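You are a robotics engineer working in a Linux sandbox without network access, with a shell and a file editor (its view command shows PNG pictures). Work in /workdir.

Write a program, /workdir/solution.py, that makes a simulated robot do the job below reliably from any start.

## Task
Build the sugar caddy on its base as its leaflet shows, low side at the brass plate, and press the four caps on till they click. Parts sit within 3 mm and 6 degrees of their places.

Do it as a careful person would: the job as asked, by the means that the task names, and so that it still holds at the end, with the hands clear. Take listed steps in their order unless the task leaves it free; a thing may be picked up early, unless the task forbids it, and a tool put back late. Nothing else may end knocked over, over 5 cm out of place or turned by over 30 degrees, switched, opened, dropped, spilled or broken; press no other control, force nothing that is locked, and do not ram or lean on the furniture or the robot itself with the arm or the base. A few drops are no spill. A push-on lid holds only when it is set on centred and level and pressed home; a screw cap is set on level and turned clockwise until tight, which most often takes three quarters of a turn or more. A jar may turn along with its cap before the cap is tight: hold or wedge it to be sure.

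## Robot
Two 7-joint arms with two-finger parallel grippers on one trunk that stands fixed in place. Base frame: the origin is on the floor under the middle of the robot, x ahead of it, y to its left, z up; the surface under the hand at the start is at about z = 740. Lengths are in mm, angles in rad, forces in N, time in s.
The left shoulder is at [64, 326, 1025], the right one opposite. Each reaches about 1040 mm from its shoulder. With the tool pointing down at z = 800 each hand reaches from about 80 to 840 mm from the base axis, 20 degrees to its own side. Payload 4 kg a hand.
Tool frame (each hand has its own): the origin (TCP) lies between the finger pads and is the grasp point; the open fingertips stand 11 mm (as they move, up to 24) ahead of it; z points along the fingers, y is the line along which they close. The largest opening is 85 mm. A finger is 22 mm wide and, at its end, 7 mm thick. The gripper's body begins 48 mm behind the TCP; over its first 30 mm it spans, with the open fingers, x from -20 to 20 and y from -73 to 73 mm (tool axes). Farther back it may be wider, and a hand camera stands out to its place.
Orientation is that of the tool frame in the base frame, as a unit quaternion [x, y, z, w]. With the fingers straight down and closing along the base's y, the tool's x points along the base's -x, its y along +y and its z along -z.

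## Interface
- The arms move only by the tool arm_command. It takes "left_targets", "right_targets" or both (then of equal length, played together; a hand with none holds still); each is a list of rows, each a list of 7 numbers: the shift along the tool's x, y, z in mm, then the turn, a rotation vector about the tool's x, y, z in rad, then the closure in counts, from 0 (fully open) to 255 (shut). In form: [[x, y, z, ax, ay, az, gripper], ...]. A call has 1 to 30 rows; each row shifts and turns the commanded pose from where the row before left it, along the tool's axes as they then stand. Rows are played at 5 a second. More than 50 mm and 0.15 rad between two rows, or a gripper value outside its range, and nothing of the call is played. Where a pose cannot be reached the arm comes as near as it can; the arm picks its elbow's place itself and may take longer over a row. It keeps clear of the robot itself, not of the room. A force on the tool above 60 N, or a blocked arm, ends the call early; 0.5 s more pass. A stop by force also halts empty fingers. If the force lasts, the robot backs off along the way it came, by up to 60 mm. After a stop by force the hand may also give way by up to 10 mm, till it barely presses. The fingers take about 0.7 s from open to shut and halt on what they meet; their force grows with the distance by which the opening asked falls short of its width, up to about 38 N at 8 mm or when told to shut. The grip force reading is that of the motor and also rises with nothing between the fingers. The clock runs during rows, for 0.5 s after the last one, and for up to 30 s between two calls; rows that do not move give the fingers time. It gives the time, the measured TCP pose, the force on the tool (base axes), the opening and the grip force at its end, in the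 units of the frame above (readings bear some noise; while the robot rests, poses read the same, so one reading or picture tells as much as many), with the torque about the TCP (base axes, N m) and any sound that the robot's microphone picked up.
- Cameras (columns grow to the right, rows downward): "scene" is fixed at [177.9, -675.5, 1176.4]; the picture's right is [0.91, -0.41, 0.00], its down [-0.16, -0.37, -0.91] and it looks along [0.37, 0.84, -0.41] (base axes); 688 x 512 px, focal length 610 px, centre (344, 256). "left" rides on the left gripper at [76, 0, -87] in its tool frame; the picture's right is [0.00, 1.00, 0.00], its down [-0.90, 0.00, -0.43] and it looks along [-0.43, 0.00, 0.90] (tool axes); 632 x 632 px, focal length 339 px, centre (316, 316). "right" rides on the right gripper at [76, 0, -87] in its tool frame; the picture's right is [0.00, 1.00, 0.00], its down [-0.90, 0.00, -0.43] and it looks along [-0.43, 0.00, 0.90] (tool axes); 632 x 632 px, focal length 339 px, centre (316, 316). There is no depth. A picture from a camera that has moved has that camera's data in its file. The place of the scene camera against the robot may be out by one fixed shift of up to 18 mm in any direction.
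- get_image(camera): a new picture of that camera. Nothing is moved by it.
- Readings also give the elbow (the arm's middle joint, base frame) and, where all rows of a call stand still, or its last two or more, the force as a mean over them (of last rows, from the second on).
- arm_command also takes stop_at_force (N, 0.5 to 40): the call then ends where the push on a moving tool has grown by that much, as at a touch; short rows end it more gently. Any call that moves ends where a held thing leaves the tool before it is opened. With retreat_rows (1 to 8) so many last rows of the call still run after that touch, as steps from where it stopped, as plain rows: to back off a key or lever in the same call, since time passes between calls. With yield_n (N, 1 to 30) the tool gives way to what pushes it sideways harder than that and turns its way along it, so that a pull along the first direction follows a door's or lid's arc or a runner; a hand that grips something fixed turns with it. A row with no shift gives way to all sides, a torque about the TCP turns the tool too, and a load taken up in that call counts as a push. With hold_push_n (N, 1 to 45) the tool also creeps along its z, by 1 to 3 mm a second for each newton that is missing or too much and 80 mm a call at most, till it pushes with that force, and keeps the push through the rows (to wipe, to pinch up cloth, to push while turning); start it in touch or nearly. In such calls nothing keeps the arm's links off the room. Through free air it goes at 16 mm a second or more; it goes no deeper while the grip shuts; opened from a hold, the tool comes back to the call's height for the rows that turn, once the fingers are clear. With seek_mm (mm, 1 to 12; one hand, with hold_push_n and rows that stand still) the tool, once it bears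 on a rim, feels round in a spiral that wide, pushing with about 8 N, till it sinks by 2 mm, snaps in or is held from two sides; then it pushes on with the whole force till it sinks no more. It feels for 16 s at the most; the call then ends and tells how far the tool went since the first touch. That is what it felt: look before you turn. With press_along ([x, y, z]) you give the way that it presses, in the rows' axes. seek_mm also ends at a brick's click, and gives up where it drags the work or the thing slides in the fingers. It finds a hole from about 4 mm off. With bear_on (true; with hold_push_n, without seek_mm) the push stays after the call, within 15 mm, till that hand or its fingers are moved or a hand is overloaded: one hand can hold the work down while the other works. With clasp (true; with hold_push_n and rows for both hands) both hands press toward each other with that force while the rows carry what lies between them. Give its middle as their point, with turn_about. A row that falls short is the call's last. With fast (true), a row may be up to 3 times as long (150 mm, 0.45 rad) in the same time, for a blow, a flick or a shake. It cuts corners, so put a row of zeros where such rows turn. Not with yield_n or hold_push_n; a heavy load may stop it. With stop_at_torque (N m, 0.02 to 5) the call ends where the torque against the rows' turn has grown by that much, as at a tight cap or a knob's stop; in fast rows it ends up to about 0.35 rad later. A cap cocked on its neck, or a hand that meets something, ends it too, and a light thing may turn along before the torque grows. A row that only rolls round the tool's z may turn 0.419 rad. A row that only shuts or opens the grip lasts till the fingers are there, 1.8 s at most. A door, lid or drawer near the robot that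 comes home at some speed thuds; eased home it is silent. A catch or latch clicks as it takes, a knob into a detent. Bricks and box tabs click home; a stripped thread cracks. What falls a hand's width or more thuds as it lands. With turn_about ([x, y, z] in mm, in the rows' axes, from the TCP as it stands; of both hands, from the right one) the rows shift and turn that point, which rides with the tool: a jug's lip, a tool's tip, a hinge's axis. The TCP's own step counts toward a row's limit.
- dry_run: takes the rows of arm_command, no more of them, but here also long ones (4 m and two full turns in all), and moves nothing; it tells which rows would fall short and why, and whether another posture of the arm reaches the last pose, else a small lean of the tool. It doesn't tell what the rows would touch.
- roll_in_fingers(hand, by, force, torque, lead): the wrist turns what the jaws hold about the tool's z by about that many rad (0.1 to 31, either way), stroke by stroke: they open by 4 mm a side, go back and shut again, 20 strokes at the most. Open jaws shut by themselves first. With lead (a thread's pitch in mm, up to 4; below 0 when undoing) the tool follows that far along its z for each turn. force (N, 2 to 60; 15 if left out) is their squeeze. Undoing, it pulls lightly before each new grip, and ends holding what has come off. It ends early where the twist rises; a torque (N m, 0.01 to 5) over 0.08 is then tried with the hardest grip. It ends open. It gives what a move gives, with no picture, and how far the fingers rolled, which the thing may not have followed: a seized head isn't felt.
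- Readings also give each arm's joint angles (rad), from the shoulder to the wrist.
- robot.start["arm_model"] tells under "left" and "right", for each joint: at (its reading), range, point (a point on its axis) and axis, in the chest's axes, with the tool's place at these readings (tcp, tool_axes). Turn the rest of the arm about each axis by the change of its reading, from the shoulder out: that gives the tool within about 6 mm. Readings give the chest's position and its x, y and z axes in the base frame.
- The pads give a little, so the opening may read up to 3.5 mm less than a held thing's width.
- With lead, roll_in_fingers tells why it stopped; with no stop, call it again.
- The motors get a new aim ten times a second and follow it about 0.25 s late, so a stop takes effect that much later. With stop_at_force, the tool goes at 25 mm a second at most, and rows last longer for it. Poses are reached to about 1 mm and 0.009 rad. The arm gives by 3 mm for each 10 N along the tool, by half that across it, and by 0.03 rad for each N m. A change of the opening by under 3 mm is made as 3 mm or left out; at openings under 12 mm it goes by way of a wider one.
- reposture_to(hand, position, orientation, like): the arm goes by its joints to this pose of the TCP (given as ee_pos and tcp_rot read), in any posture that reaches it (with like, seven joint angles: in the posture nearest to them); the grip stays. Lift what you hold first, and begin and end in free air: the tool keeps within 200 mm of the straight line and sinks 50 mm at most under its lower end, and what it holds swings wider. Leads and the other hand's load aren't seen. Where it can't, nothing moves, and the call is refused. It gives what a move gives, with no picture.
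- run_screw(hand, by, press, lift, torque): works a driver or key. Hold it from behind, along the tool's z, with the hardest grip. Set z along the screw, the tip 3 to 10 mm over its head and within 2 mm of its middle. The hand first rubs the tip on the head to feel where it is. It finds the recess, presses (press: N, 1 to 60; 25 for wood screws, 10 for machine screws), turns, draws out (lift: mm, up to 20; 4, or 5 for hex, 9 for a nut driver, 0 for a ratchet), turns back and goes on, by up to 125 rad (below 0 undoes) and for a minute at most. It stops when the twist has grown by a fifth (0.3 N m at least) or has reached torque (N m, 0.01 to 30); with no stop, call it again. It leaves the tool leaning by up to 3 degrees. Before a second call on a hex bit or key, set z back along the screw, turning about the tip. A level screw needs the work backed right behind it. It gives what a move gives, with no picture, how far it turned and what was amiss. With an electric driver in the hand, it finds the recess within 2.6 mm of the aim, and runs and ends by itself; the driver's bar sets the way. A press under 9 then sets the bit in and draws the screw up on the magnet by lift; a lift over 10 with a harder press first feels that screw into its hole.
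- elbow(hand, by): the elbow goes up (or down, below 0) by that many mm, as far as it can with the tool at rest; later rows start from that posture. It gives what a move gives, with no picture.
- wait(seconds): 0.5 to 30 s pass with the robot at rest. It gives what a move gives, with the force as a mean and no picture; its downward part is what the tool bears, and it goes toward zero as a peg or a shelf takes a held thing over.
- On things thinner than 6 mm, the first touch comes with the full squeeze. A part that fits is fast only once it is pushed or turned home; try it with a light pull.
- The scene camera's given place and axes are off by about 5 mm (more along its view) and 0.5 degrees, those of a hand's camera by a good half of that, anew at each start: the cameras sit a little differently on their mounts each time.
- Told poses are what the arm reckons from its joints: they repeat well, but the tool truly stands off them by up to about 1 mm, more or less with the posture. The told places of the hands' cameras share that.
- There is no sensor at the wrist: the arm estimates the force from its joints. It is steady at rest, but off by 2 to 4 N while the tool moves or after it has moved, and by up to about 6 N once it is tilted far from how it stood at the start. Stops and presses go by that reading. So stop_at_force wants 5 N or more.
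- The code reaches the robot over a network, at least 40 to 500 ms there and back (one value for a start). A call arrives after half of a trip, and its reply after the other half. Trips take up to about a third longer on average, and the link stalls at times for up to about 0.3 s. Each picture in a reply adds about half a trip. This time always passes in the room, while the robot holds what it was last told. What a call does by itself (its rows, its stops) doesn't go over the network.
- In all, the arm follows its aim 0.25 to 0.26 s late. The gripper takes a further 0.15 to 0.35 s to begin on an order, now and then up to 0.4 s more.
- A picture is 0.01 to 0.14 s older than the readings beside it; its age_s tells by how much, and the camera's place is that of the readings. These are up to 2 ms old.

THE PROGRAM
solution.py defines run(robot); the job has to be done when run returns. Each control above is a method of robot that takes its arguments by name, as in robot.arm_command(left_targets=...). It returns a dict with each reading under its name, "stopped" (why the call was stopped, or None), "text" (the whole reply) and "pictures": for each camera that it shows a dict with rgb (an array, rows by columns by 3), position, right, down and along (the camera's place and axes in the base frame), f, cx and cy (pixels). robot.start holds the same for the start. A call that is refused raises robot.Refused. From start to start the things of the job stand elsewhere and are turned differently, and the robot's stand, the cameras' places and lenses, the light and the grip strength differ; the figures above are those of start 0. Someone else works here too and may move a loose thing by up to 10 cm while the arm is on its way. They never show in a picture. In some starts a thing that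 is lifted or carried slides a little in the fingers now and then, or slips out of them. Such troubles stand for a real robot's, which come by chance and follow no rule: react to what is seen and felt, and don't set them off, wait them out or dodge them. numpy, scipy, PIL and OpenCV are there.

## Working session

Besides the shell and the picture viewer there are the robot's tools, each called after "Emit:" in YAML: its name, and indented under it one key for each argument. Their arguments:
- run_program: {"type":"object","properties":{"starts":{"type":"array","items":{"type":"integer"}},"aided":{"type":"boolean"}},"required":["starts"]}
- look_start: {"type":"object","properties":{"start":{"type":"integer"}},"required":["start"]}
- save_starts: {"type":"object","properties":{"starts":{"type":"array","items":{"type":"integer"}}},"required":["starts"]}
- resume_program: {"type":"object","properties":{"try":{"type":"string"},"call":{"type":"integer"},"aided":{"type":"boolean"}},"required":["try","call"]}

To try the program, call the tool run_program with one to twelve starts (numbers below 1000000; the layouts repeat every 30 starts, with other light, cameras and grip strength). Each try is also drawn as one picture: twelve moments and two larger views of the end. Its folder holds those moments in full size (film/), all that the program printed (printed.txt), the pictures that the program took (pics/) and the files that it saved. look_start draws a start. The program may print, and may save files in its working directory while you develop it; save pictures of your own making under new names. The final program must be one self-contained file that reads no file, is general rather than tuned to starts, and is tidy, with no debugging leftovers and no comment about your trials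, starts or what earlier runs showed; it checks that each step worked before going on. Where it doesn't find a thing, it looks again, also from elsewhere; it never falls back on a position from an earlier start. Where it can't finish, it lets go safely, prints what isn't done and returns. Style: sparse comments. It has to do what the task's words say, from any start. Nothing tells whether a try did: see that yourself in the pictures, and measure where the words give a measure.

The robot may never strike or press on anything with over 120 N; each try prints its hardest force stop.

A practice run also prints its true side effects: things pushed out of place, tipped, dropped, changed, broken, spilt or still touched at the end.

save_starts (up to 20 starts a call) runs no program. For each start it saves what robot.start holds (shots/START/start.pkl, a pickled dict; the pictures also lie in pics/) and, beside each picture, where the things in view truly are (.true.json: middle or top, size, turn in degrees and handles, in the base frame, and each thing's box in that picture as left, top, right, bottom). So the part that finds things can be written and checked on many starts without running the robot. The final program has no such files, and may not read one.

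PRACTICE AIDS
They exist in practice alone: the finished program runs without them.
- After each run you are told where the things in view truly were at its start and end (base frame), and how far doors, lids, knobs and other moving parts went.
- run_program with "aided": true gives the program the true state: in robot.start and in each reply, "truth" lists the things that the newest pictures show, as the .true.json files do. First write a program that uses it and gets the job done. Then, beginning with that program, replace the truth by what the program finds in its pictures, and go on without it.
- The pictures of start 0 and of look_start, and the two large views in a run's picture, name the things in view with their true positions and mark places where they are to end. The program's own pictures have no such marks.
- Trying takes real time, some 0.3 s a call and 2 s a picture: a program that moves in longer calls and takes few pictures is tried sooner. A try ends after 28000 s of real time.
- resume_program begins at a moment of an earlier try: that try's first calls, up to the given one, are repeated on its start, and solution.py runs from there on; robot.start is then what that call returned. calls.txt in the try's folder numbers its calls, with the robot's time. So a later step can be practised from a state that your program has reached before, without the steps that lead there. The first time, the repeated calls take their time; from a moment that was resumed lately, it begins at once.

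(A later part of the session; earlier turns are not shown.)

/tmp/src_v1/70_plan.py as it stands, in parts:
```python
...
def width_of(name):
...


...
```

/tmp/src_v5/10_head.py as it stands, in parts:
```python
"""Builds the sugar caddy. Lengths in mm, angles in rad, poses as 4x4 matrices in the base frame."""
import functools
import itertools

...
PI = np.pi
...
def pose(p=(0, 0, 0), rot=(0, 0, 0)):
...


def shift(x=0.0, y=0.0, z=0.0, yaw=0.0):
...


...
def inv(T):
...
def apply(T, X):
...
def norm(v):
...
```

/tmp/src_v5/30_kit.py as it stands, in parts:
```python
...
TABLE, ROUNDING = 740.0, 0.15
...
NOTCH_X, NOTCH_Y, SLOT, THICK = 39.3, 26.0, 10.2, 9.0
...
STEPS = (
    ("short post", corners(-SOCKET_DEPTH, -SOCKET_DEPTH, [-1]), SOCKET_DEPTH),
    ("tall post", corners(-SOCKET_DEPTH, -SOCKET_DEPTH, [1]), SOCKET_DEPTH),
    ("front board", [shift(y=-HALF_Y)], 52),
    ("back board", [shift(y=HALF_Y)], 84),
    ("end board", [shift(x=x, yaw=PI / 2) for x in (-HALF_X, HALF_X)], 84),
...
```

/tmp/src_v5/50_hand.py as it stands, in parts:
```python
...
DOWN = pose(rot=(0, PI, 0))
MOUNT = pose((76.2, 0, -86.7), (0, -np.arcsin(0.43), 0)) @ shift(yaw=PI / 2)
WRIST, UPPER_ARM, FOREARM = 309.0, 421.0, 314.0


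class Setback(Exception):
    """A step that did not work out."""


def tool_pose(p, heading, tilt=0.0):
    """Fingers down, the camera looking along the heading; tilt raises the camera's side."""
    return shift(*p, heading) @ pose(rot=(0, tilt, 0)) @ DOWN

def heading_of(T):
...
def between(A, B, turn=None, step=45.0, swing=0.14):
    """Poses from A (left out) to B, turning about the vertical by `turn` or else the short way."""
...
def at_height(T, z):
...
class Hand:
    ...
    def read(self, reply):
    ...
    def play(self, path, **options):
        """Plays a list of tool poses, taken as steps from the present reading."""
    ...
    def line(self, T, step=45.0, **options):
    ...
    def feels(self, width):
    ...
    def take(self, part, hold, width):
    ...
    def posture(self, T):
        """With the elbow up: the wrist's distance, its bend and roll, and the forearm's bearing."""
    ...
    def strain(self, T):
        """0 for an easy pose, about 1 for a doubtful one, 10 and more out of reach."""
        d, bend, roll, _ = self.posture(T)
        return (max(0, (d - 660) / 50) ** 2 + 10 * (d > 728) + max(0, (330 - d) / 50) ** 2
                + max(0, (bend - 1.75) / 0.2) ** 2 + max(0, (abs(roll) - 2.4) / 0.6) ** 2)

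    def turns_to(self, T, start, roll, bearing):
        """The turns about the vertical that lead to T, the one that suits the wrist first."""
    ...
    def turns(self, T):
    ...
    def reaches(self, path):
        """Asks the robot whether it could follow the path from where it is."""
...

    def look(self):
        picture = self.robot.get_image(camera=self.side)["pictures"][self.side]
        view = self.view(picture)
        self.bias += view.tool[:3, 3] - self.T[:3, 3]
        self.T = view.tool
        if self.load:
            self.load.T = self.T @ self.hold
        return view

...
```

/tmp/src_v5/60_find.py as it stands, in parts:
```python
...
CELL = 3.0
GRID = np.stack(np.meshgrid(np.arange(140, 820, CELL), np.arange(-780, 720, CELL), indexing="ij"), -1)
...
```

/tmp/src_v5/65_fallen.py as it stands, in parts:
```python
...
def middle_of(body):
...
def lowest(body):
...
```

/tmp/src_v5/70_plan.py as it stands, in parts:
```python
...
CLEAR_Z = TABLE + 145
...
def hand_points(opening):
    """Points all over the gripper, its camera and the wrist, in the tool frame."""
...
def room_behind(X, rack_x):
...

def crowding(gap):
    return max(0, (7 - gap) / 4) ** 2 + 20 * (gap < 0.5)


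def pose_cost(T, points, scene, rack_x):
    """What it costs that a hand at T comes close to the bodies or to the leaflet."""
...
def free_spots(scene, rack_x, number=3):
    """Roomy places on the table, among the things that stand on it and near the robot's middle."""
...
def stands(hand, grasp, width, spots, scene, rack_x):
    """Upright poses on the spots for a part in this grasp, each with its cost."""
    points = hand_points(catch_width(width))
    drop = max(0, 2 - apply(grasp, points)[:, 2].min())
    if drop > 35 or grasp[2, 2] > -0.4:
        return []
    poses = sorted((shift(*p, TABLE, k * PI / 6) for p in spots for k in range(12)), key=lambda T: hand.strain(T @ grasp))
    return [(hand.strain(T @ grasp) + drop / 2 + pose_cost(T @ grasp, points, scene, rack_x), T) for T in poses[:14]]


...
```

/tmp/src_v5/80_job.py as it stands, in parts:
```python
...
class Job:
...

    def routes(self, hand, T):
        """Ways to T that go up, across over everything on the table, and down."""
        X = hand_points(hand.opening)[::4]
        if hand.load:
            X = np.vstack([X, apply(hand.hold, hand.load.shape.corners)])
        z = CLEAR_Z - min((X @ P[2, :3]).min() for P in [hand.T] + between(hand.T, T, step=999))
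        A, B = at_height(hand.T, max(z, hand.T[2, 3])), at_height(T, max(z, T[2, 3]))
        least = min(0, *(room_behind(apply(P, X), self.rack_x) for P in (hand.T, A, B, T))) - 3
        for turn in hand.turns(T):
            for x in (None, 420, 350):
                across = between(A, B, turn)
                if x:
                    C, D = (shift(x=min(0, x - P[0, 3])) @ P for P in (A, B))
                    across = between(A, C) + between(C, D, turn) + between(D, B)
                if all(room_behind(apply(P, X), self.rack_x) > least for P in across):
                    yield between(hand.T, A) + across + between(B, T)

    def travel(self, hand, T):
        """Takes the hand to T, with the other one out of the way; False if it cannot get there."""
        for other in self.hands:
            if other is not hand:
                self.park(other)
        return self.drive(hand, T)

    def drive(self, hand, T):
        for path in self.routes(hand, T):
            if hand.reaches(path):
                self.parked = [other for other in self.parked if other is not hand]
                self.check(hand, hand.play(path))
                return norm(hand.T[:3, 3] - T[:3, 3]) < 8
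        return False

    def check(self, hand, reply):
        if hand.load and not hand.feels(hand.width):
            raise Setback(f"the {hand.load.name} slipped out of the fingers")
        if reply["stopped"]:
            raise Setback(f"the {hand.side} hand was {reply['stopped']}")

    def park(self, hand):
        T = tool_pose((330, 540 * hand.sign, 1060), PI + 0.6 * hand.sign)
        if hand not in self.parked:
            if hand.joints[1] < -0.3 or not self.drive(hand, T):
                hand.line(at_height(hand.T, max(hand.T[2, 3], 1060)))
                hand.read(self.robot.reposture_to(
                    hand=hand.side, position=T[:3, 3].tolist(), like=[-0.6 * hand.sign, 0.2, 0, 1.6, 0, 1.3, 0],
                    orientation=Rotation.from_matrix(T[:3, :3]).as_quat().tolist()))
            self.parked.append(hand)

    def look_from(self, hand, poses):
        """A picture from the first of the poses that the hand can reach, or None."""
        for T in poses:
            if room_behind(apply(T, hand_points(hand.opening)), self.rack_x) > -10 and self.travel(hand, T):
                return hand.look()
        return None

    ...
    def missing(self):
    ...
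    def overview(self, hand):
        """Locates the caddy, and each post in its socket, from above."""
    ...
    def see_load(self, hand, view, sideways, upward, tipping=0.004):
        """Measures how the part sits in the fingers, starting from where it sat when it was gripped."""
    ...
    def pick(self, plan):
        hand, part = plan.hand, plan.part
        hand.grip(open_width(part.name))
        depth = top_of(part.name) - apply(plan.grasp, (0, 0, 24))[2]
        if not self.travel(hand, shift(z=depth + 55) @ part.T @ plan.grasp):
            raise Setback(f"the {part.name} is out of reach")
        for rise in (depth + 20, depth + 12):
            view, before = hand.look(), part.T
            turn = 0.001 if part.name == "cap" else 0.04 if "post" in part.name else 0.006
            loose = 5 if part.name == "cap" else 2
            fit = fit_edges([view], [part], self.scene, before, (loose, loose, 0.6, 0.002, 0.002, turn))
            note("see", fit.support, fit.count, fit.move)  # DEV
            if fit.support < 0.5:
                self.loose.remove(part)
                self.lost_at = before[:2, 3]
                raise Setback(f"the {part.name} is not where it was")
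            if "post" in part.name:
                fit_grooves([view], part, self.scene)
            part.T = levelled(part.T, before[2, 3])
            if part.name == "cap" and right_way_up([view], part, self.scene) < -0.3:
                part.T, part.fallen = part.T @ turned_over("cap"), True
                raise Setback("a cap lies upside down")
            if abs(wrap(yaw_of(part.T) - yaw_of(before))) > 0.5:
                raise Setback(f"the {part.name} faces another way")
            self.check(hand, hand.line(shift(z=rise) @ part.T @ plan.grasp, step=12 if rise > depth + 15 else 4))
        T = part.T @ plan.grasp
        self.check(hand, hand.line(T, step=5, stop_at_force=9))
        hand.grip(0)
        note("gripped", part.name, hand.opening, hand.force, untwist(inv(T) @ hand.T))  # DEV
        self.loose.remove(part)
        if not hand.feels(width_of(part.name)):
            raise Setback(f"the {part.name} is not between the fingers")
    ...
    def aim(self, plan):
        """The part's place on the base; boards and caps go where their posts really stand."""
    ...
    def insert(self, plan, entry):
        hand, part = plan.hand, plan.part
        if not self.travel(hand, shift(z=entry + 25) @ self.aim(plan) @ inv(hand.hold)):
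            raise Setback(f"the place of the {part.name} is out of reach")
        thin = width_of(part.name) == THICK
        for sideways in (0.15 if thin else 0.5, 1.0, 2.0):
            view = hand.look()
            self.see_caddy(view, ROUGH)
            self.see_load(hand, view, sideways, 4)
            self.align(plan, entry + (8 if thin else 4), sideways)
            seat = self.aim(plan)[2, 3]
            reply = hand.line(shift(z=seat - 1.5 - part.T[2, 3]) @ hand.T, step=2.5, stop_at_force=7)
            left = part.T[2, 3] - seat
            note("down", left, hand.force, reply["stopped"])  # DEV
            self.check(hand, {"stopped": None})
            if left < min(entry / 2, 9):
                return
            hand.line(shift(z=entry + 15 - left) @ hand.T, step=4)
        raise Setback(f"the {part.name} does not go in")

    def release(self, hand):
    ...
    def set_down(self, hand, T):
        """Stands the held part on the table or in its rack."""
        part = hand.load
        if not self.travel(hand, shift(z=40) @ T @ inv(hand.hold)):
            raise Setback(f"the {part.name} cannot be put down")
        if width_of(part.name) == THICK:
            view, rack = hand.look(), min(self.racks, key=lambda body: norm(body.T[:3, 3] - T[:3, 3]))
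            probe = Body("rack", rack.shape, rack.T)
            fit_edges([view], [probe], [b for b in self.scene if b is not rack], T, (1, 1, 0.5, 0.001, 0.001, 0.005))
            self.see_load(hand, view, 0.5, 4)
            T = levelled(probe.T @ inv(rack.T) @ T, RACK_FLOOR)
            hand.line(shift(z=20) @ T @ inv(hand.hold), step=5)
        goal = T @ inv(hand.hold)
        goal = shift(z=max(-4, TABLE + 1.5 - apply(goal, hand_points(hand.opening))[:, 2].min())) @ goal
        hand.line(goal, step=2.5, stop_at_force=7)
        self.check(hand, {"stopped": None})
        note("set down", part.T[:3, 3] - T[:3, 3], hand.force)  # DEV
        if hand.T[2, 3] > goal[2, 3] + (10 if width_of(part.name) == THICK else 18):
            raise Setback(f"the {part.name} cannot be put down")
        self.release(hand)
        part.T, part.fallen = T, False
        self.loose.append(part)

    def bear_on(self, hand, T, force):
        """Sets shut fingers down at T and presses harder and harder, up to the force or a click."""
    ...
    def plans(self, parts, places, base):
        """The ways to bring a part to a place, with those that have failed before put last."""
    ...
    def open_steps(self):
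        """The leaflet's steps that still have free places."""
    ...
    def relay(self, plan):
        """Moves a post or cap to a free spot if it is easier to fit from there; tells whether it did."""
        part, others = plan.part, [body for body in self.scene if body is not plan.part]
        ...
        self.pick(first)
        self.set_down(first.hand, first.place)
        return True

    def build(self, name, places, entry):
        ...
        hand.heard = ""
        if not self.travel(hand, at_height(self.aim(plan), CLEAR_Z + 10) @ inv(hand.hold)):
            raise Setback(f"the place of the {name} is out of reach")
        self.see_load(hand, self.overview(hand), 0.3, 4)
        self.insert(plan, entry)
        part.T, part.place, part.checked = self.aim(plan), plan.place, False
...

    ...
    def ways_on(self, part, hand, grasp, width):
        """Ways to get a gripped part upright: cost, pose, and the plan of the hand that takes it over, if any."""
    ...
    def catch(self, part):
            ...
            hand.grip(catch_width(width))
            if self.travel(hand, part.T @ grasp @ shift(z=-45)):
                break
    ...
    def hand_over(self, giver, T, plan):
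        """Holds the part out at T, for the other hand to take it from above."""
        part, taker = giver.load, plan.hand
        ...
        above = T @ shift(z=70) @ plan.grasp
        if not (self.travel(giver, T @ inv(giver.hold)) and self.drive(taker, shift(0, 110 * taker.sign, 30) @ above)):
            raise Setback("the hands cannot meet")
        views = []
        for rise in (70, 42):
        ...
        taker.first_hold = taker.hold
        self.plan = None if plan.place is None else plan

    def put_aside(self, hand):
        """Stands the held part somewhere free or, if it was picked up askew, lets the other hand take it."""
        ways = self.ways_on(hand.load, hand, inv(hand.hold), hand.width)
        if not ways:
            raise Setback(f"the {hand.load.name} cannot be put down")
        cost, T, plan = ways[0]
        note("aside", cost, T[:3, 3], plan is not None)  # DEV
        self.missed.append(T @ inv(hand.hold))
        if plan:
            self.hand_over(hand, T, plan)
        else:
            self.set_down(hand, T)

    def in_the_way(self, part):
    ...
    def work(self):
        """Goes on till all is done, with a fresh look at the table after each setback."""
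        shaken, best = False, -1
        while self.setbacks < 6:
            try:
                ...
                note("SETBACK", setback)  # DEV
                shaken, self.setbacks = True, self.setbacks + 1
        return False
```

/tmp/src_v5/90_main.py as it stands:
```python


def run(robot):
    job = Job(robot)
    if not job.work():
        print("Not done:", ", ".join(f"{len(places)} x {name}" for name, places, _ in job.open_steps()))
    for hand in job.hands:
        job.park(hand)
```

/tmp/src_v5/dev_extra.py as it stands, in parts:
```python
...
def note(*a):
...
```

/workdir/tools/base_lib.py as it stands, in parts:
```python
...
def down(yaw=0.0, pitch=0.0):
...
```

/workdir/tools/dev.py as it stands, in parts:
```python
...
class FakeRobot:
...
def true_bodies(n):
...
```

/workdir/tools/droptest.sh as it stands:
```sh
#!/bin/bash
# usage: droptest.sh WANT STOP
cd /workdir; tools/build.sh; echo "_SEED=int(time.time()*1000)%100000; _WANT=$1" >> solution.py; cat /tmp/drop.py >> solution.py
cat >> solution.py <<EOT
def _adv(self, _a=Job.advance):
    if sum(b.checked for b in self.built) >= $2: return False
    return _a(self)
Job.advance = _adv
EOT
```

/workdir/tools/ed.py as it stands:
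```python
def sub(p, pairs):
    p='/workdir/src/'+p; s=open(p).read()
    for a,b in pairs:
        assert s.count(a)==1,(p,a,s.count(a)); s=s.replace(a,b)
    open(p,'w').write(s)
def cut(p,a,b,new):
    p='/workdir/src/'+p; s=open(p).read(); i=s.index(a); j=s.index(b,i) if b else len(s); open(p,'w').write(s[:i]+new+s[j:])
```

```bash
cd /workdir; cat > /tmp/e1.py <<'E'
exec(open('/workdir/tools/ed.py').read())
sub('10_head.py',[("import functools\n","import contextlib\nimport functools\n")])
sub('50_hand.py',[
('''WRIST, UPPER_ARM, FOREARM = 309.0, 421.0, 314.0
''','''WRIST, UPPER_ARM, FOREARM = 309.0, 421.0, 314.0
PILLARS = np.array([(-80, 0), (60, 330), (60, -330)])
'''),
('''    """A step that did not work out."""
''','''    """A step that did not work out."""


class Rethink(Setback):
    """A plan that has to be changed, though nothing has moved."""
'''),
('''        d, bend, roll, _ = self.posture(T)
        return (max(0, (d - 660) / 50) ** 2 + 10 * (d > 728) + max(0, (330 - d) / 50) ** 2
                + max(0, (bend - 1.75) / 0.2) ** 2 + max(0, (abs(roll) - 2.4) / 0.6) ** 2)
''','''        d, bend, roll, _ = self.posture(T)
        near = norm(T[:2, 3] - np.linspace(0, WRIST, 4)[:, None, None] * T[:2, 2] - PILLARS).min()
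        excess = ((d - 660) / 50, (330 - d) / 50, (bend - 1.75) / 0.2, (abs(roll) - 2.4) / 0.6, (190 - near) / 40)
        return sum(max(0, v) ** 2 for v in excess) + 10 * (d > 728)
'''),
('''    def look(self):
''','''    def reposture(self, T):
        """Goes to T by the joints, with the elbow upright if that can be done."""
        goal = dict(position=T[:3, 3].tolist(), orientation=Rotation.from_matrix(T[:3, :3]).as_quat().tolist())
        for like in (dict(like=[-0.6 * self.sign, 0.2, 0, 1.6, 0, 1.3, 0]), {}):
            with contextlib.suppress(self.robot.Refused):
                return self.read(self.robot.reposture_to(hand=self.side, **goal, **like))
        raise Setback(f"the {self.side} arm finds no way aside")

    def look(self):
''')])
sub('70_plan.py',[
('''def crowding(gap):''','''def cells(X):
    """The grid's row and column under each point."""
    return ((X[..., :2] - GRID[0, 0]) / CELL).round().astype(np.int32).clip(0, np.array(GRID.shape[:2]) - 1)


def relief(scene):
    """For each cell of the table, the height of whatever stands on it or close by."""
    heights = np.full(GRID.shape[:2], TABLE, np.float32)
    for X in sorted((apply(body.T, body.shape.corners) for body in scene), key=lambda X: X[:, 2].max()):
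        cv2.fillConvexPoly(heights, cv2.convexHull(cells(X)[:, ::-1].astype(np.int32)), X[:, 2].max())
    return cv2.dilate(heights, cv2.getStructuringElement(cv2.MORPH_ELLIPSE, (15, 15)))


def low_routes(hand, T, turn, heights, rack_x):
    """Ways to T that keep a load just above the heights, first those on which a slip would do least harm."""
    load = apply(hand.hold, np.vstack([hand.load.shape.corners, hand.load.shape.points])[::5])
    X, found = np.vstack([load, hand_points(hand.opening)[::4]]), []
    least = min(0, *(room_behind(apply(P, X), rack_x) for P in (hand.T, T))) - 3
    straight = between(hand.T, T, turn, step=999, swing=0.02)
    for dx, dy, share in itertools.product((0, -60, 60, -120), (0, -60, 60, -120, 120), (0.5, 0, 1)):
        via = straight[int(share * (len(straight) - 1))].copy()
        via[:3, 3] = (hand.T + T)[:3, 3] / 2 + (dx, dy, 0)
        path = [hand.T] + between(hand.T, via, share * turn, 30) + between(via, T, (1 - share) * turn, 30)
        Y = np.array([apply(at_height(P, 0), X) for P in path])
        z = (heights[tuple(np.moveaxis(cells(Y), -1, 0))] - Y[..., 2]).max(1)
        z[[0, -1]] = np.maximum(z[[0, -1]], (hand.T[2, 3], T[2, 3]))
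        k = np.arange(len(z))
        z = (ndimage.maximum_filter1d(z, 3) - 30 * abs(k[:, None] - k)).max(1)
        Y[..., 2] += z[:, None]
        if room_behind(Y.reshape(-1, 3), rack_x) > least:
            x, _, foot = Y[:, :len(load)].min(1).T
            risk = ((foot - TABLE + 20) * (1 + 3 * np.exp((rack_x - 280 - x).clip(None, 0) / 50))).sum()
            found.append((risk, [at_height(P, height) for P, height in zip(path, z)]))
    for _, path in sorted(found, key=lambda way: way[0])[:9:4]:
        yield between(hand.T, path[0], step=30) + path[1:] + between(path[-1], T, step=30)


def high_routes(hand, T, turn, rack_x):
    """Ways to T that go up, across over everything on the table, and down."""
    X = hand_points(hand.opening)[::4]
    if hand.load:
        X = np.vstack([X, apply(hand.hold, hand.load.shape.corners)])
    z = CLEAR_Z - min((X @ P[2, :3]).min() for P in [hand.T, DOWN] + between(hand.T, T, step=999))
    A, B = ends = [at_height(P, max(z, P[2, 3])) for P in (hand.T, T)]
    least = min(0, *(room_behind(apply(P, X), rack_x) for P in (hand.T, A, B, T))) - 3
    detours = [[shift(x=min(0, x - P[0, 3])) @ P for P in ends] for x in (420, 350)]
    detours.append([tool_pose((400, P[1, 3], P[2, 3] + 40), heading_of(P)) for P in ends])
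    for across in [between(A, B, turn)] + [between(A, C) + between(C, D, turn) + between(D, B) for C, D in detours]:
        if all(room_behind(apply(P, X), rack_x) > least for P in across):
            yield between(hand.T, A) + across + between(B, T)


def crowding(gap):'''),
('''    poses = sorted((shift(*p, TABLE, k * PI / 6) for p in spots for k in range(12)), key=lambda T: hand.strain(T @ grasp))
    return [(hand.strain(T @ grasp) + drop / 2 + pose_cost(T @ grasp, points, scene, rack_x), T) for T in poses[:14]]
''','''    poses = [(max(hand.strain(shift(z=z) @ T @ grasp) for z in (0, 100)), T)
             for T in (shift(*p, TABLE, k * PI / 6) for p in spots for k in range(12))]
    return [(strain + drop / 2 + pose_cost(T @ grasp, points, scene, rack_x), T)
            for strain, T in sorted(poses, key=lambda way: way[0])[:14]]
''')])
cut('80_job.py','    def routes(self','    def check(self','''    def routes(self, hand, T):
        if hand.load:
            heights = relief([body for body in self.scene if body is not hand.load]) + (50 if self.missing() else 24)
        for turn in hand.turns(T):
            if hand.load:
                yield from low_routes(hand, T, turn, heights, self.rack_x)
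            yield from high_routes(hand, T, turn, self.rack_x)

    def drive(self, hand, T, onward=None):
        """Takes the hand to T, if there is a way there, and one from there to the onward pose."""
        for path in self.routes(hand, T):
            if hand.reaches(path + [T if onward is None else onward]):
                self.parked = [other for other in self.parked if other is not hand]
                self.check(hand, hand.play(path))
                return norm(hand.T[:3, 3] - T[:3, 3]) < 8
        return False

    def travel(self, hand, T, onward=None):
        """Drives with the other hand out of the way, and starts afresh where the elbow has wandered."""
        for other in self.hands:
            if other is not hand or abs(hand.joints[2]) > 1.3 and not hand.load:
                self.park(other)
        if self.drive(hand, T, onward):
            return True
        if hand in self.parked or abs(hand.joints[2]) < (1.3 if hand.load else 0.7):
            return False
        self.park(hand)
        return self.drive(hand, T, onward)

''')
cut('80_job.py','    def park(self','    def look_from(self','''    def park(self, hand):
        if hand in self.parked:
            return
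        T = tool_pose((330, 540 * hand.sign, 1060), PI + 0.6 * hand.sign)
        there = self.drive(hand, T)
        if not there:
            hand.line(at_height(hand.T, max(hand.T[2, 3], 1060)))
        if not there or abs(hand.joints[2]) > 0.5:
            note("reposture", hand.side, there, np.array(hand.joints[:3]))  # DEV
            self.check(hand, hand.reposture(T))
        self.parked.append(hand)

''')
sub('80_job.py',[
('''        if not self.travel(hand, shift(z=depth + 55) @ part.T @ plan.grasp):''','''        if not self.travel(hand, shift(z=depth + 55) @ part.T @ plan.grasp, part.T @ plan.grasp):'''),
('''                raise Setback("a cap lies upside down")''','''                raise Rethink("a cap lies upside down")'''),
('''                raise Setback(f"the {part.name} faces another way")''','''                raise Rethink(f"the {part.name} faces another way")'''),
('''        if not self.travel(hand, shift(z=entry + 25) @ self.aim(plan) @ inv(hand.hold)):
''','''        T = self.aim(plan) @ inv(hand.hold)
        if not self.travel(hand, shift(z=entry + 25) @ T, T):
'''),
('''        """Stands the held part on the table or in its rack."""
        part = hand.load
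        if not self.travel(hand, shift(z=40) @ T @ inv(hand.hold)):
            raise Setback(f"the {part.name} cannot be put down")
''','''        """Stands the held part on the table or in its rack; False if that is out of reach."""
        part = hand.load
        if not self.travel(hand, shift(z=40) @ T @ inv(hand.hold), shift(z=8) @ T @ inv(hand.hold)):
            return False
'''),
('''        part.T, part.fallen = T, False
        self.loose.append(part)
''','''        part.T, part.fallen = T, False
        self.loose.append(part)
        return True
'''),
('''        self.set_down(first.hand, first.place)
        return True
''','''        self.plan = None
        if not self.set_down(first.hand, first.place):
            raise Rethink(f"the spot for the {part.name} is out of reach")
        return True
'''),
('''        if not self.travel(hand, at_height(self.aim(plan), CLEAR_Z + 10) @ inv(hand.hold)):
            raise Setback(f"the place of the {name} is out of reach")
        self.see_load(hand, self.overview(hand), 0.3, 4)
''','''        if width_of(name) == THICK:
            if not self.travel(hand, at_height(self.aim(plan), CLEAR_Z + 10) @ inv(hand.hold)):
                raise Setback(f"the place of the {name} is out of reach")
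            self.see_load(hand, self.overview(hand), 0.3, 4)
'''),
('''            if self.travel(hand, part.T @ grasp @ shift(z=-45)):''','''            if self.travel(hand, part.T @ grasp @ shift(z=-45), part.T @ grasp @ shift(z=-4)):'''),
('''        """Holds the part out at T, for the other hand to take it from above."""''','''        """Holds the part out at T, for the other hand to take it from above; False if the hands cannot meet."""'''),
('''        if not (self.travel(giver, T @ inv(giver.hold)) and self.drive(taker, shift(0, 110 * taker.sign, 30) @ above)):
            raise Setback("the hands cannot meet")
''','''        if not (self.travel(giver, T @ inv(giver.hold)) and self.drive(taker, shift(0, 110 * taker.sign, 30) @ above, above)):
            return False
'''),
('''        self.plan = None if plan.place is None else plan
''','''        self.plan = None if plan.place is None else plan
        return True
'''),
('''        ways = self.ways_on(hand.load, hand, inv(hand.hold), hand.width)
        if not ways:
            raise Setback(f"the {hand.load.name} cannot be put down")
        cost, T, plan = ways[0]
        note("aside", cost, T[:3, 3], plan is not None)  # DEV
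        self.missed.append(T @ inv(hand.hold))
        if plan:
            self.hand_over(hand, T, plan)
        else:
            self.set_down(hand, T)
''','''        for cost, T, plan in self.ways_on(hand.load, hand, inv(hand.hold), hand.width)[:8]:
            note("aside", cost, T[:3, 3], plan is not None)  # DEV
            self.missed.append(T @ inv(hand.hold))
            if self.hand_over(hand, T, plan) if plan else self.set_down(hand, T):
                return
        raise Rethink(f"the {hand.load.name} cannot be put down")
'''),
('''        while self.setbacks < 6:''','''        while self.setbacks < 8:'''),
('''                shaken, self.setbacks = True, self.setbacks + 1
        return False''','''                shaken, self.setbacks = not isinstance(setback, Rethink), self.setbacks + 1
        return False

    def lay_down(self, hand):
        """Lowers the held part on a free spot, whichever way up it is held, and lets go."""
        for spot in free_spots([body for body in self.scene if body is not hand.load], self.rack_x):
            move = shift(*(spot - middle_of(hand.load)[:2, 3]), TABLE + 40 - lowest(hand.load))
            if self.travel(hand, move @ hand.T):
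                break
        hand.line(shift(z=TABLE - lowest(hand.load)) @ hand.T, step=4, stop_at_force=7)
        self.release(hand)

    def leave(self):
        """Ends with both hands empty and clear of the table."""
        for hand in sorted(self.hands, key=lambda hand: not hand.load):
            with contextlib.suppress(Setback, self.robot.Refused):
                if hand.load and hand.feels(hand.width):
                    self.lay_down(hand)
            hand.load = None
            with contextlib.suppress(Setback, self.robot.Refused):
                self.park(hand)''')])
open('/workdir/src/90_main.py','w').write('''

def run(robot):
    job = Job(robot)
    done = job.work()
    job.leave()
    if not done:
        left = [f"{len(places)} x {name}" for name, places, _ in job.open_steps()]
        print("Not done:", ", ".join(left or ["the last checks"]))
''')
E
python3 /tmp/e1.py; cat /tmp/t11.py
```

```text
exec(open('tools/dev.py').read())
for n in range(30):
    r=FakeRobot(n); H=[Hand(r,s) for s in('left','right')]; B=true_bodies(n); base=[b for b in B if b.name=='base'][0]
    rx=max(b.T[0,3] for b in B if 'board' in b.name); out=[]; t0=time.time()
    for name,places,_ in STEPS:
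        places=list(places); parts=[b for b in B if b.name==name]
        while parts and places:
            P=plans(H,parts,places,base.T,B,rx)
            hard=max(places,key=lambda q:min(p.cost for p in P if norm(p.place[:3,3]-q[:3,3])<1))
            p=[p for p in P if norm(p.place[:3,3]-hard[:3,3])<1][0]
            parts.remove(p.part); places=[q for q in places if q is not hard]; p.part.T=base.T@p.place
            tilt=np.arcsin((inv(shift(yaw=heading_of(p.grasp)))@p.grasp)[0,2])
            out.append('%s%s%+.0f:%.0f'%(name[0].upper()+name.split()[-1][0],p.hand.side[0],-tilt*10,p.cost) if p.cost>1.5 else p.hand.side[0])
    print(n,base.T[:2,3],rx,' '.join(out),'%.0fs'%(time.time()-t0))
```

```bash
cd /workdir; python3 - <<'E'
exec(open('/workdir/tools/ed.py').read())
sub('80_job.py',[('''                shaken, self.setbacks = not isinstance(setback, Rethink), self.setbacks + 1
''','''                shaken, self.setbacks = not isinstance(setback, Rethink), self.setbacks + 1
                self.plan = self.plan if shaken else None
''')])
E
cat > /tmp/t12.py <<'E'
exec(open('tools/dev.py').read())
for n in range(30):
    r=FakeRobot(n); H=[Hand(r,s) for s in('left','right')]; B=true_bodies(n); base=[b for b in B if b.name=='base'][0]
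    rx=max(b.T[0,3] for b in B if 'board' in b.name); out=[]; t0=time.time(); tt=0
    for name,places,entry in STEPS:
        places=list(places); parts=[b for b in B if b.name==name]
        while parts and places:
            P=plans(H,parts,places,base.T,B,rx)
            hard=max(places,key=lambda q:min(p.cost for p in P if norm(p.place[:3,3]-q[:3,3])<1))
            p=[p for p in P if norm(p.place[:3,3]-hard[:3,3])<1][0]
            h=p.hand; h.T=shift(z=30)@p.part.T@p.grasp; h.opening=width_of(name); h.take(p.part,inv(p.grasp),h.opening)
            T=shift(z=entry+25)@base.T@p.place@p.grasp; _,_,roll,bear=h.posture(h.T); turn=h.turns_to(T,h.T,roll,bear)[0]
            t1=time.time(); path=next(low_routes(h,T,turn,relief([b for b in B if b is not p.part])+24,rx),None); tt=max(tt,time.time()-t1)
            if path is None: s='NONE'
            else:
                z=np.array([(P@h.hold)[2,3]-TABLE for P in path]); s='%d/%d/%d'%(len(z),z.mean(),z.max())
            h.load=None
            parts.remove(p.part); places=[q for q in places if q is not hard]; p.part.T=base.T@p.place
            out.append((s if width_of(name)>THICK or path is None else '')+('(%s %.0f)'%(name[0]+name.split()[-1][0],p.cost) if p.cost>2.5 else ''))
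    print(n,base.T[:2,3].round(),rx,' '.join(o for o in out if o),'%.1fs'%tt)
E
python3 /tmp/t12.py
```

```text
0 [500. 128.] 560.0 16/43/45 16/57/104 12/44/45 12/43/45 24/57/137 21/99/122 21/88/137 0.1s
1 [454. 172.] 460.0 17/41/45 22/42/45 36/41/45 15/42/45 24/48/120 20/50/120 15/74/137 0.2s
2 [430. 100.] 460.0 26/44/45 8/40/45 12/43/45 17/58/112 32/43/120 12/71/120 21/55/137 0.1s
3 [604.  86.] 610.0 22/36/45 12/40/45 16/39/45 20/37/45 14/81/137(cc 13) 34/95/137 19/51/120 0.2s
4 [487.  98.] 510.0 11/41/50 22/43/45 10/43/45 25/38/45 36/59/137 30/71/122 18/57/120 0.2s
5 [453.  27.] 460.0 12/43/45 28/58/114 8/38/45 37/61/114 14/66/120 19/84/122 18/69/137 0.2s
6 [505. -12.] 510.0 36/42/45 32/65/128 14/42/45 17/59/99 13/80/137 27/43/120 28/49/120 0.2s
7 [573.  77.] 610.0 29/47/86 12/43/45 14/33/45 12/43/45 (eb 3) 16/110/122 16/57/120 18/90/137 0.1s
8 [493.  74.] 510.0 17/56/89 22/40/45 16/43/45 13/62/86 20/60/137 28/51/120 23/87/137 0.1s
9 [484.  98.] 510.0 24/42/45 14/55/86 12/43/45 36/41/45 14/76/137 14/77/122 20/52/120 0.2s
10 [620.  21.] 610.0 20/60/96 10/41/45 20/35/45 15/46/55(tp 3) 16/85/136(cc 3) 18/89/136 17/55/120 0.1s
11 [429. 118.] 460.0 26/43/45 22/39/45 28/40/45 22/33/45 26/48/120 24/81/122 23/87/137 0.1s
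12 [532. 129.] 560.0 8/42/45 8/42/45 38/40/45 14/40/45 15/72/137 21/68/122 22/91/137(cc 13) 0.2s
13 [445.  31.] 460.0 16/58/112 31/55/89 16/41/45 21/40/45 10/85/122 12/89/137 8/89/120 0.2s
14 [469.  -5.] 510.0 13/42/45 16/34/47 12/43/45 26/35/45 15/62/120 38/89/137 16/56/120 0.2s
15 [440.   6.] 460.0 10/46/54 12/44/45 13/42/45 22/53/104 22/55/120 24/56/120 15/72/137 0.1s
16 [431. -80.] 460.0 12/41/45 22/45/51 14/44/45 16/41/45 18/67/137 14/66/120 13/66/120(cc 3) 0.1s
17 [480.   0.] 510.0 10/43/45 11/41/45 12/63/112 13/52/86 51/58/122 26/55/120 17/120/137 0.2s
18 [471. -36.] 510.0 16/58/112 13/42/45 26/43/45 32/40/45 13/74/137 18/56/120 28/77/137 0.2s
19 [501. -17.] 510.0 18/39/45 18/38/45 36/34/45 17/50/86 13/81/137 34/42/120 22/77/137 0.2s
20 [425. -19.] 460.0 14/44/45 15/40/46 12/43/45 21/61/104 24/67/137 26/78/122 17/54/120 0.1s
21 [509.  86.] 510.0 25/48/86 24/39/45 15/43/50 14/40/45 15/59/120 20/53/120 18/64/137 0.1s
22 [445.   6.] 460.0 6/44/45 9/50/70 14/43/45 26/43/45 16/54/120 24/86/137 20/52/120 0.2s
23 [587.  88.] 610.0 20/39/45 14/33/45 21/71/104 16/42/45 14/76/136 20/52/120 18/105/136 0.1s
24 [452. 131.] 460.0 20/43/45 12/47/51 13/42/45 20/43/45 17/55/120 12/70/120 15/65/137 0.1s
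25 [475.  91.] 460.0 9/56/86 20/44/60 14/42/45 19/49/86 16/73/137 26/48/120 12/68/120 0.1s
26 [459. -13.] 510.0 14/44/45 18/39/45 16/41/45 13/42/45 15/73/137 18/56/120 13/67/120(cc 3) 0.1s
27 [436. 129.] 460.0 30/43/45 16/36/45 15/41/45 18/48/86 26/54/122 10/77/120 16/69/137 0.2s
28 [572.   7.] 610.0 12/41/45 16/40/45 32/43/45 22/59/104 19/104/137 14/68/137 19/53/120 0.2s
29 [421.  34.] 460.0 32/37/45 14/43/45 18/39/45 28/54/137 21/94/137 24/83/122 20/48/120 0.2s
```

```bash
cd /workdir; grep -c "Rethink" src/80_job.py; tools/droptest.sh '{"short post":2,"tall post":1}' 4; python3 -c "import ast;ast.parse(open('solution.py').read())"
cat > tools/brief.sh <<'E'
#!/bin/bash
# usage: brief.sh RUN [N]
for d in /workdir/runs/$1_start*; do echo "=========== $(basename $d)"; grep "=====\|SETBACK\|FORCED\|aside\|fallen\|set down\|reposture\|gone\|moved\|cpu\|thud\|taken\|felt" $d/log.txt | cut -c1-130 | head -${2:-60}; echo "dry failures: $(grep -c ' dry ' $d/log.txt)"; done
E
chmod +x tools/brief.sh
```

```text
5
2178 solution.py
```

Emit:
run_program:
  starts: [2,13,14,17]
  aided: true

```text
start 2: the program ran to its end; ended at 633 s after 453 calls; force stops 0; side effects: none; picture: runs/037_start2/film.png
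truly, at the start (base frame, mm): caddy base middle [430.0, 100.0, 750.0], turned -90.0 degrees; short post middle [451.0, 270.0, 776.0], turned 86.0 degrees; short post middle [227.0, 3.0, 776.0], turned 40.0 degrees; tall post middle [258.0, 145.0, 792.0], turned 47.0 degrees; tall post middle [477.0, -80.0, 792.0], turned 95.0 degrees; low front board middle [405.0, 462.0, 775.0], turned 0.0 degrees; tall back board middle [405.0, 366.0, 791.0], turned 0.0 degrees; long divider middle [405.0, 414.0, 777.0], turned 0.0 degrees; long divider middle [405.0, 318.0, 777.0], turned 0.0 degrees; sloped end board middle [460.0, -118.0, 790.0], turned 0.0 degrees; sloped end board middle [460.0, -214.0, 790.0], turned 0.0 degrees; sloped divider middle [460.0, -166.0, 791.0], turned 0.0 degrees; sloped divider middle [460.0, -262.0, 791.0], turned 0.0 degrees; brass post cap middle [276.0, -196.0, 747.0], turned -15.0 degrees; brass post cap middle [242.0, -319.0, 747.0], turned -140.0 degrees; brass post cap middle [342.0, -142.0, 747.0], turned -77.0 degrees
truly, at the end (base frame, mm): caddy base middle [430.0, 100.0, 750.0], turned -90.0 degrees; short post middle [352.0, 218.0, 784.0], turned -90.0 degrees; short post middle [352.0, -18.0, 784.0], turned 0.0 degrees; tall post middle [508.0, 218.0, 800.0], turned 180.0 degrees; tall post middle [508.0, -18.0, 800.0], turned 90.0 degrees; low front board middle [405.0, 462.0, 775.0], turned 0.0 degrees; tall back board middle [405.0, 366.0, 791.0], turned 0.0 degrees; long divider middle [405.0, 414.0, 777.0], turned 0.0 degrees; long divider middle [405.0, 318.0, 777.0], turned 0.0 degrees; sloped end board middle [460.0, -118.0, 790.0], turned 0.0 degrees; sloped end board middle [460.0, -214.0, 790.0], turned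 0.0 degrees; sloped divider middle [460.0, -166.0, 791.0], turned 0.0 degrees; sloped divider middle [460.0, -262.0, 791.0], turned 0.0 degrees; brass post cap middle [276.0, -196.0, 747.0], turned -15.0 degrees; brass post cap middle [242.0, -319.0, 747.0], turned -140.0 degrees; brass post cap middle [342.0, -142.0, 747.0], turned -77.0 degrees
Setback: the short post slipped out of the fingers
Setback: the short post slipped out of the fingers
Setback: the tall post slipped out of the fingers

start 13: the program ran to its end; ended at 796 s after 486 calls; force stops 1, the hardest at 60 N; side effects: none; picture: runs/037_start13/film.png
truly, at the start (base frame, mm): caddy base middle [445.0, 31.0, 750.0], turned -80.0 degrees; short post middle [467.0, -178.0, 776.0], turned -72.0 degrees; short post middle [235.0, 224.0, 776.0], turned -132.0 degrees; tall post middle [234.0, 96.0, 792.0], turned -65.0 degrees; tall post middle [252.0, -320.0, 792.0], turned -2.0 degrees; low front board middle [405.0, 362.0, 775.0], turned 0.0 degrees; tall back board middle [405.0, 266.0, 791.0], turned 0.0 degrees; long divider middle [405.0, 314.0, 777.0], turned 0.0 degrees; long divider middle [405.0, 218.0, 777.0], turned 0.0 degrees; sloped end board middle [460.0, -218.0, 790.0], turned 0.0 degrees; sloped end board middle [460.0, -314.0, 790.0], turned 0.0 degrees; sloped divider middle [460.0, -266.0, 791.0], turned 0.0 degrees; sloped divider middle [460.0, -362.0, 791.0], turned 0.0 degrees; brass post cap middle [264.0, -76.0, 747.0], turned 70.0 degrees; brass post cap middle [267.0, -206.0, 747.0], turned -17.0 degrees; brass post cap middle [336.0, -247.0, 747.0], turned -105.0 degrees
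truly, at the end (base frame, mm): caddy base middle [445.0, 31.0, 750.0], turned -80.0 degrees; short post middle [389.0, -99.0, 784.0], turned 10.0 degrees; short post middle [348.0, 134.0, 784.0], turned -80.0 degrees; tall post middle [542.0, -71.0, 800.0], turned 99.0 degrees; tall post middle [501.0, 161.0, 800.0], turned -170.0 degrees; low front board middle [405.0, 362.0, 775.0], turned 0.0 degrees; tall back board middle [405.0, 266.0, 791.0], turned 0.0 degrees; long divider middle [405.0, 314.0, 777.0], turned 0.0 degrees; long divider middle [405.0, 218.0, 777.0], turned 0.0 degrees; sloped end board middle [460.0, -218.0, 790.0], turned 0.0 degrees; sloped end board middle [460.0, -314.0, 790.0], turned 0.0 degrees; sloped divider middle [460.0, -266.0, 791.0], turned 0.0 degrees; sloped divider middle [460.0, -362.0, 791.0], turned 0.0 degrees; brass post cap middle [264.0, -76.0, 747.0], turned 70.0 degrees; brass post cap middle [267.0, -206.0, 747.0], turned -17.0 degrees; brass post cap middle [351.0, -335.0, 747.0], turned -57.0 degrees
Setback: not found: short post
Setback: the tall post slipped out of the fingers
Setback: the tall post faces another way
Setback: the right hand was stopped in row 17 (right hand): the force on the tool passed its limit at 60 N (the readings are from after the stop); the commanded pose is now the measured one
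Setback: the tall post slipped out of the fingers
Setback: the tall post slipped out of the fingers
Setback: the tall post slipped out of the fingers

start 14: the program ran to its end; ended at 629 s after 405 calls; force stops 0; side effects: none; picture: runs/037_start14/film.png
truly, at the start (base frame, mm): caddy base middle [469.0, -5.0, 750.0], turned -89.0 degrees; short post middle [269.0, -94.0, 776.0], turned -123.0 degrees; short post middle [383.0, -363.0, 776.0], turned 102.0 degrees; tall post middle [275.0, -1.0, 792.0], turned 141.0 degrees; tall post middle [316.0, -174.0, 792.0], turned -3.0 degrees; low front board middle [455.0, 312.0, 775.0], turned 0.0 degrees; tall back board middle [455.0, 216.0, 791.0], turned 0.0 degrees; long divider middle [455.0, 264.0, 777.0], turned 0.0 degrees; long divider middle [455.0, 168.0, 777.0], turned 0.0 degrees; sloped end board middle [510.0, -268.0, 790.0], turned 0.0 degrees; sloped end board middle [510.0, -364.0, 790.0], turned 0.0 degrees; sloped divider middle [510.0, -316.0, 791.0], turned 0.0 degrees; sloped divider middle [510.0, -412.0, 791.0], turned 0.0 degrees; brass post cap middle [301.0, -226.0, 747.0], turned -118.0 degrees; brass post cap middle [266.0, -469.0, 747.0], turned 144.0 degrees; brass post cap middle [464.0, -216.0, 747.0], turned -62.0 degrees
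truly, at the end (base frame, mm): caddy base middle [469.0, -5.0, 750.0], turned -89.0 degrees; short post middle [389.0, 111.0, 784.0], turned -89.0 degrees; short post middle [393.0, -125.0, 784.0], turned 1.0 degrees; tall post middle [549.0, -122.0, 800.0], turned 90.0 degrees; tall post middle [545.0, 114.0, 800.0], turned -178.0 degrees; low front board middle [455.0, 312.0, 775.0], turned 0.0 degrees; tall back board middle [455.0, 216.0, 791.0], turned 0.0 degrees; long divider middle [455.0, 264.0, 777.0], turned 0.0 degrees; long divider middle [455.0, 168.0, 777.0], turned 0.0 degrees; sloped end board middle [510.0, -268.0, 790.0], turned 0.0 degrees; sloped end board middle [510.0, -364.0, 790.0], turned 0.0 degrees; sloped divider middle [510.0, -316.0, 791.0], turned 0.0 degrees; sloped divider middle [510.0, -412.0, 791.0], turned 0.0 degrees; brass post cap middle [301.0, -226.0, 747.0], turned -118.0 degrees; brass post cap middle [266.0, -469.0, 747.0], turned 144.0 degrees; brass post cap middle [464.0, -216.0, 747.0], turned -62.0 degrees
Setback: the short post slipped out of the fingers
Setback: the short post slipped out of the fingers
Setback: the tall post slipped out of the fingers

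start 17: the program ran to its end; ended at 696 s after 473 calls; force stops 0; side effects: none; picture: runs/037_start17/film.png
truly, at the start (base frame, mm): caddy base middle [480.0, 0.0, 750.0], turned -90.0 degrees; short post middle [317.0, -62.0, 776.0], turned -125.0 degrees; short post middle [387.0, -333.0, 776.0], turned 29.0 degrees; tall post middle [464.0, 177.0, 792.0], turned 113.0 degrees; tall post middle [524.0, -176.0, 792.0], turned 37.0 degrees; low front board middle [455.0, 362.0, 775.0], turned 0.0 degrees; tall back board middle [455.0, 266.0, 791.0], turned 0.0 degrees; long divider middle [455.0, 314.0, 777.0], turned 0.0 degrees; long divider middle [455.0, 218.0, 777.0], turned 0.0 degrees; sloped end board middle [510.0, -218.0, 790.0], turned 0.0 degrees; sloped end board middle [510.0, -314.0, 790.0], turned 0.0 degrees; sloped divider middle [510.0, -266.0, 791.0], turned 0.0 degrees; sloped divider middle [510.0, -362.0, 791.0], turned 0.0 degrees; brass post cap middle [394.0, -277.0, 747.0], turned 3.0 degrees; brass post cap middle [306.0, -220.0, 747.0], turned 179.0 degrees; brass post cap middle [400.0, -208.0, 747.0], turned 170.0 degrees
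truly, at the end (base frame, mm): caddy base middle [480.0, 0.0, 750.0], turned -90.0 degrees; short post middle [402.0, -118.0, 784.0], turned 0.0 degrees; short post middle [402.0, 118.0, 784.0], turned -90.0 degrees; tall post middle [464.0, 177.0, 792.0], turned 113.0 degrees; tall post middle [636.0, -130.0, 754.0], turned 163.0 degrees; low front board middle [455.0, 362.0, 775.0], turned 0.0 degrees; tall back board middle [455.0, 266.0, 791.0], turned 0.0 degrees; long divider middle [455.0, 314.0, 777.0], turned 0.0 degrees; long divider middle [455.0, 218.0, 777.0], turned 0.0 degrees; sloped end board middle [510.0, -218.0, 790.0], turned 0.0 degrees; sloped end board middle [510.0, -314.0, 790.0], turned 0.0 degrees; sloped divider middle [510.0, -266.0, 791.0], turned 0.0 degrees; sloped divider middle [510.0, -362.0, 791.0], turned 0.0 degrees; brass post cap middle [394.0, -277.0, 747.0], turned 3.0 degrees; brass post cap middle [306.0, -220.0, 747.0], turned 179.0 degrees; brass post cap middle [400.0, -208.0, 747.0], turned 170.0 degrees
Setback: the tall post slipped out of the fingers
Setback: the fallen tall post cannot be gripped
Setback: the fallen tall post cannot be gripped
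Setback: the fallen tall post cannot be gripped
Setback: the fallen tall post cannot be gripped
Setback: the fallen tall post cannot be gripped
Setback: the fallen tall post cannot be gripped
Setback: the fallen tall post cannot be gripped
Not done: 2 x tall post, 1 x front board, 1 x back board, 2 x end board, 2 x long divider, 2 x sloped divider, 4 x cap
```

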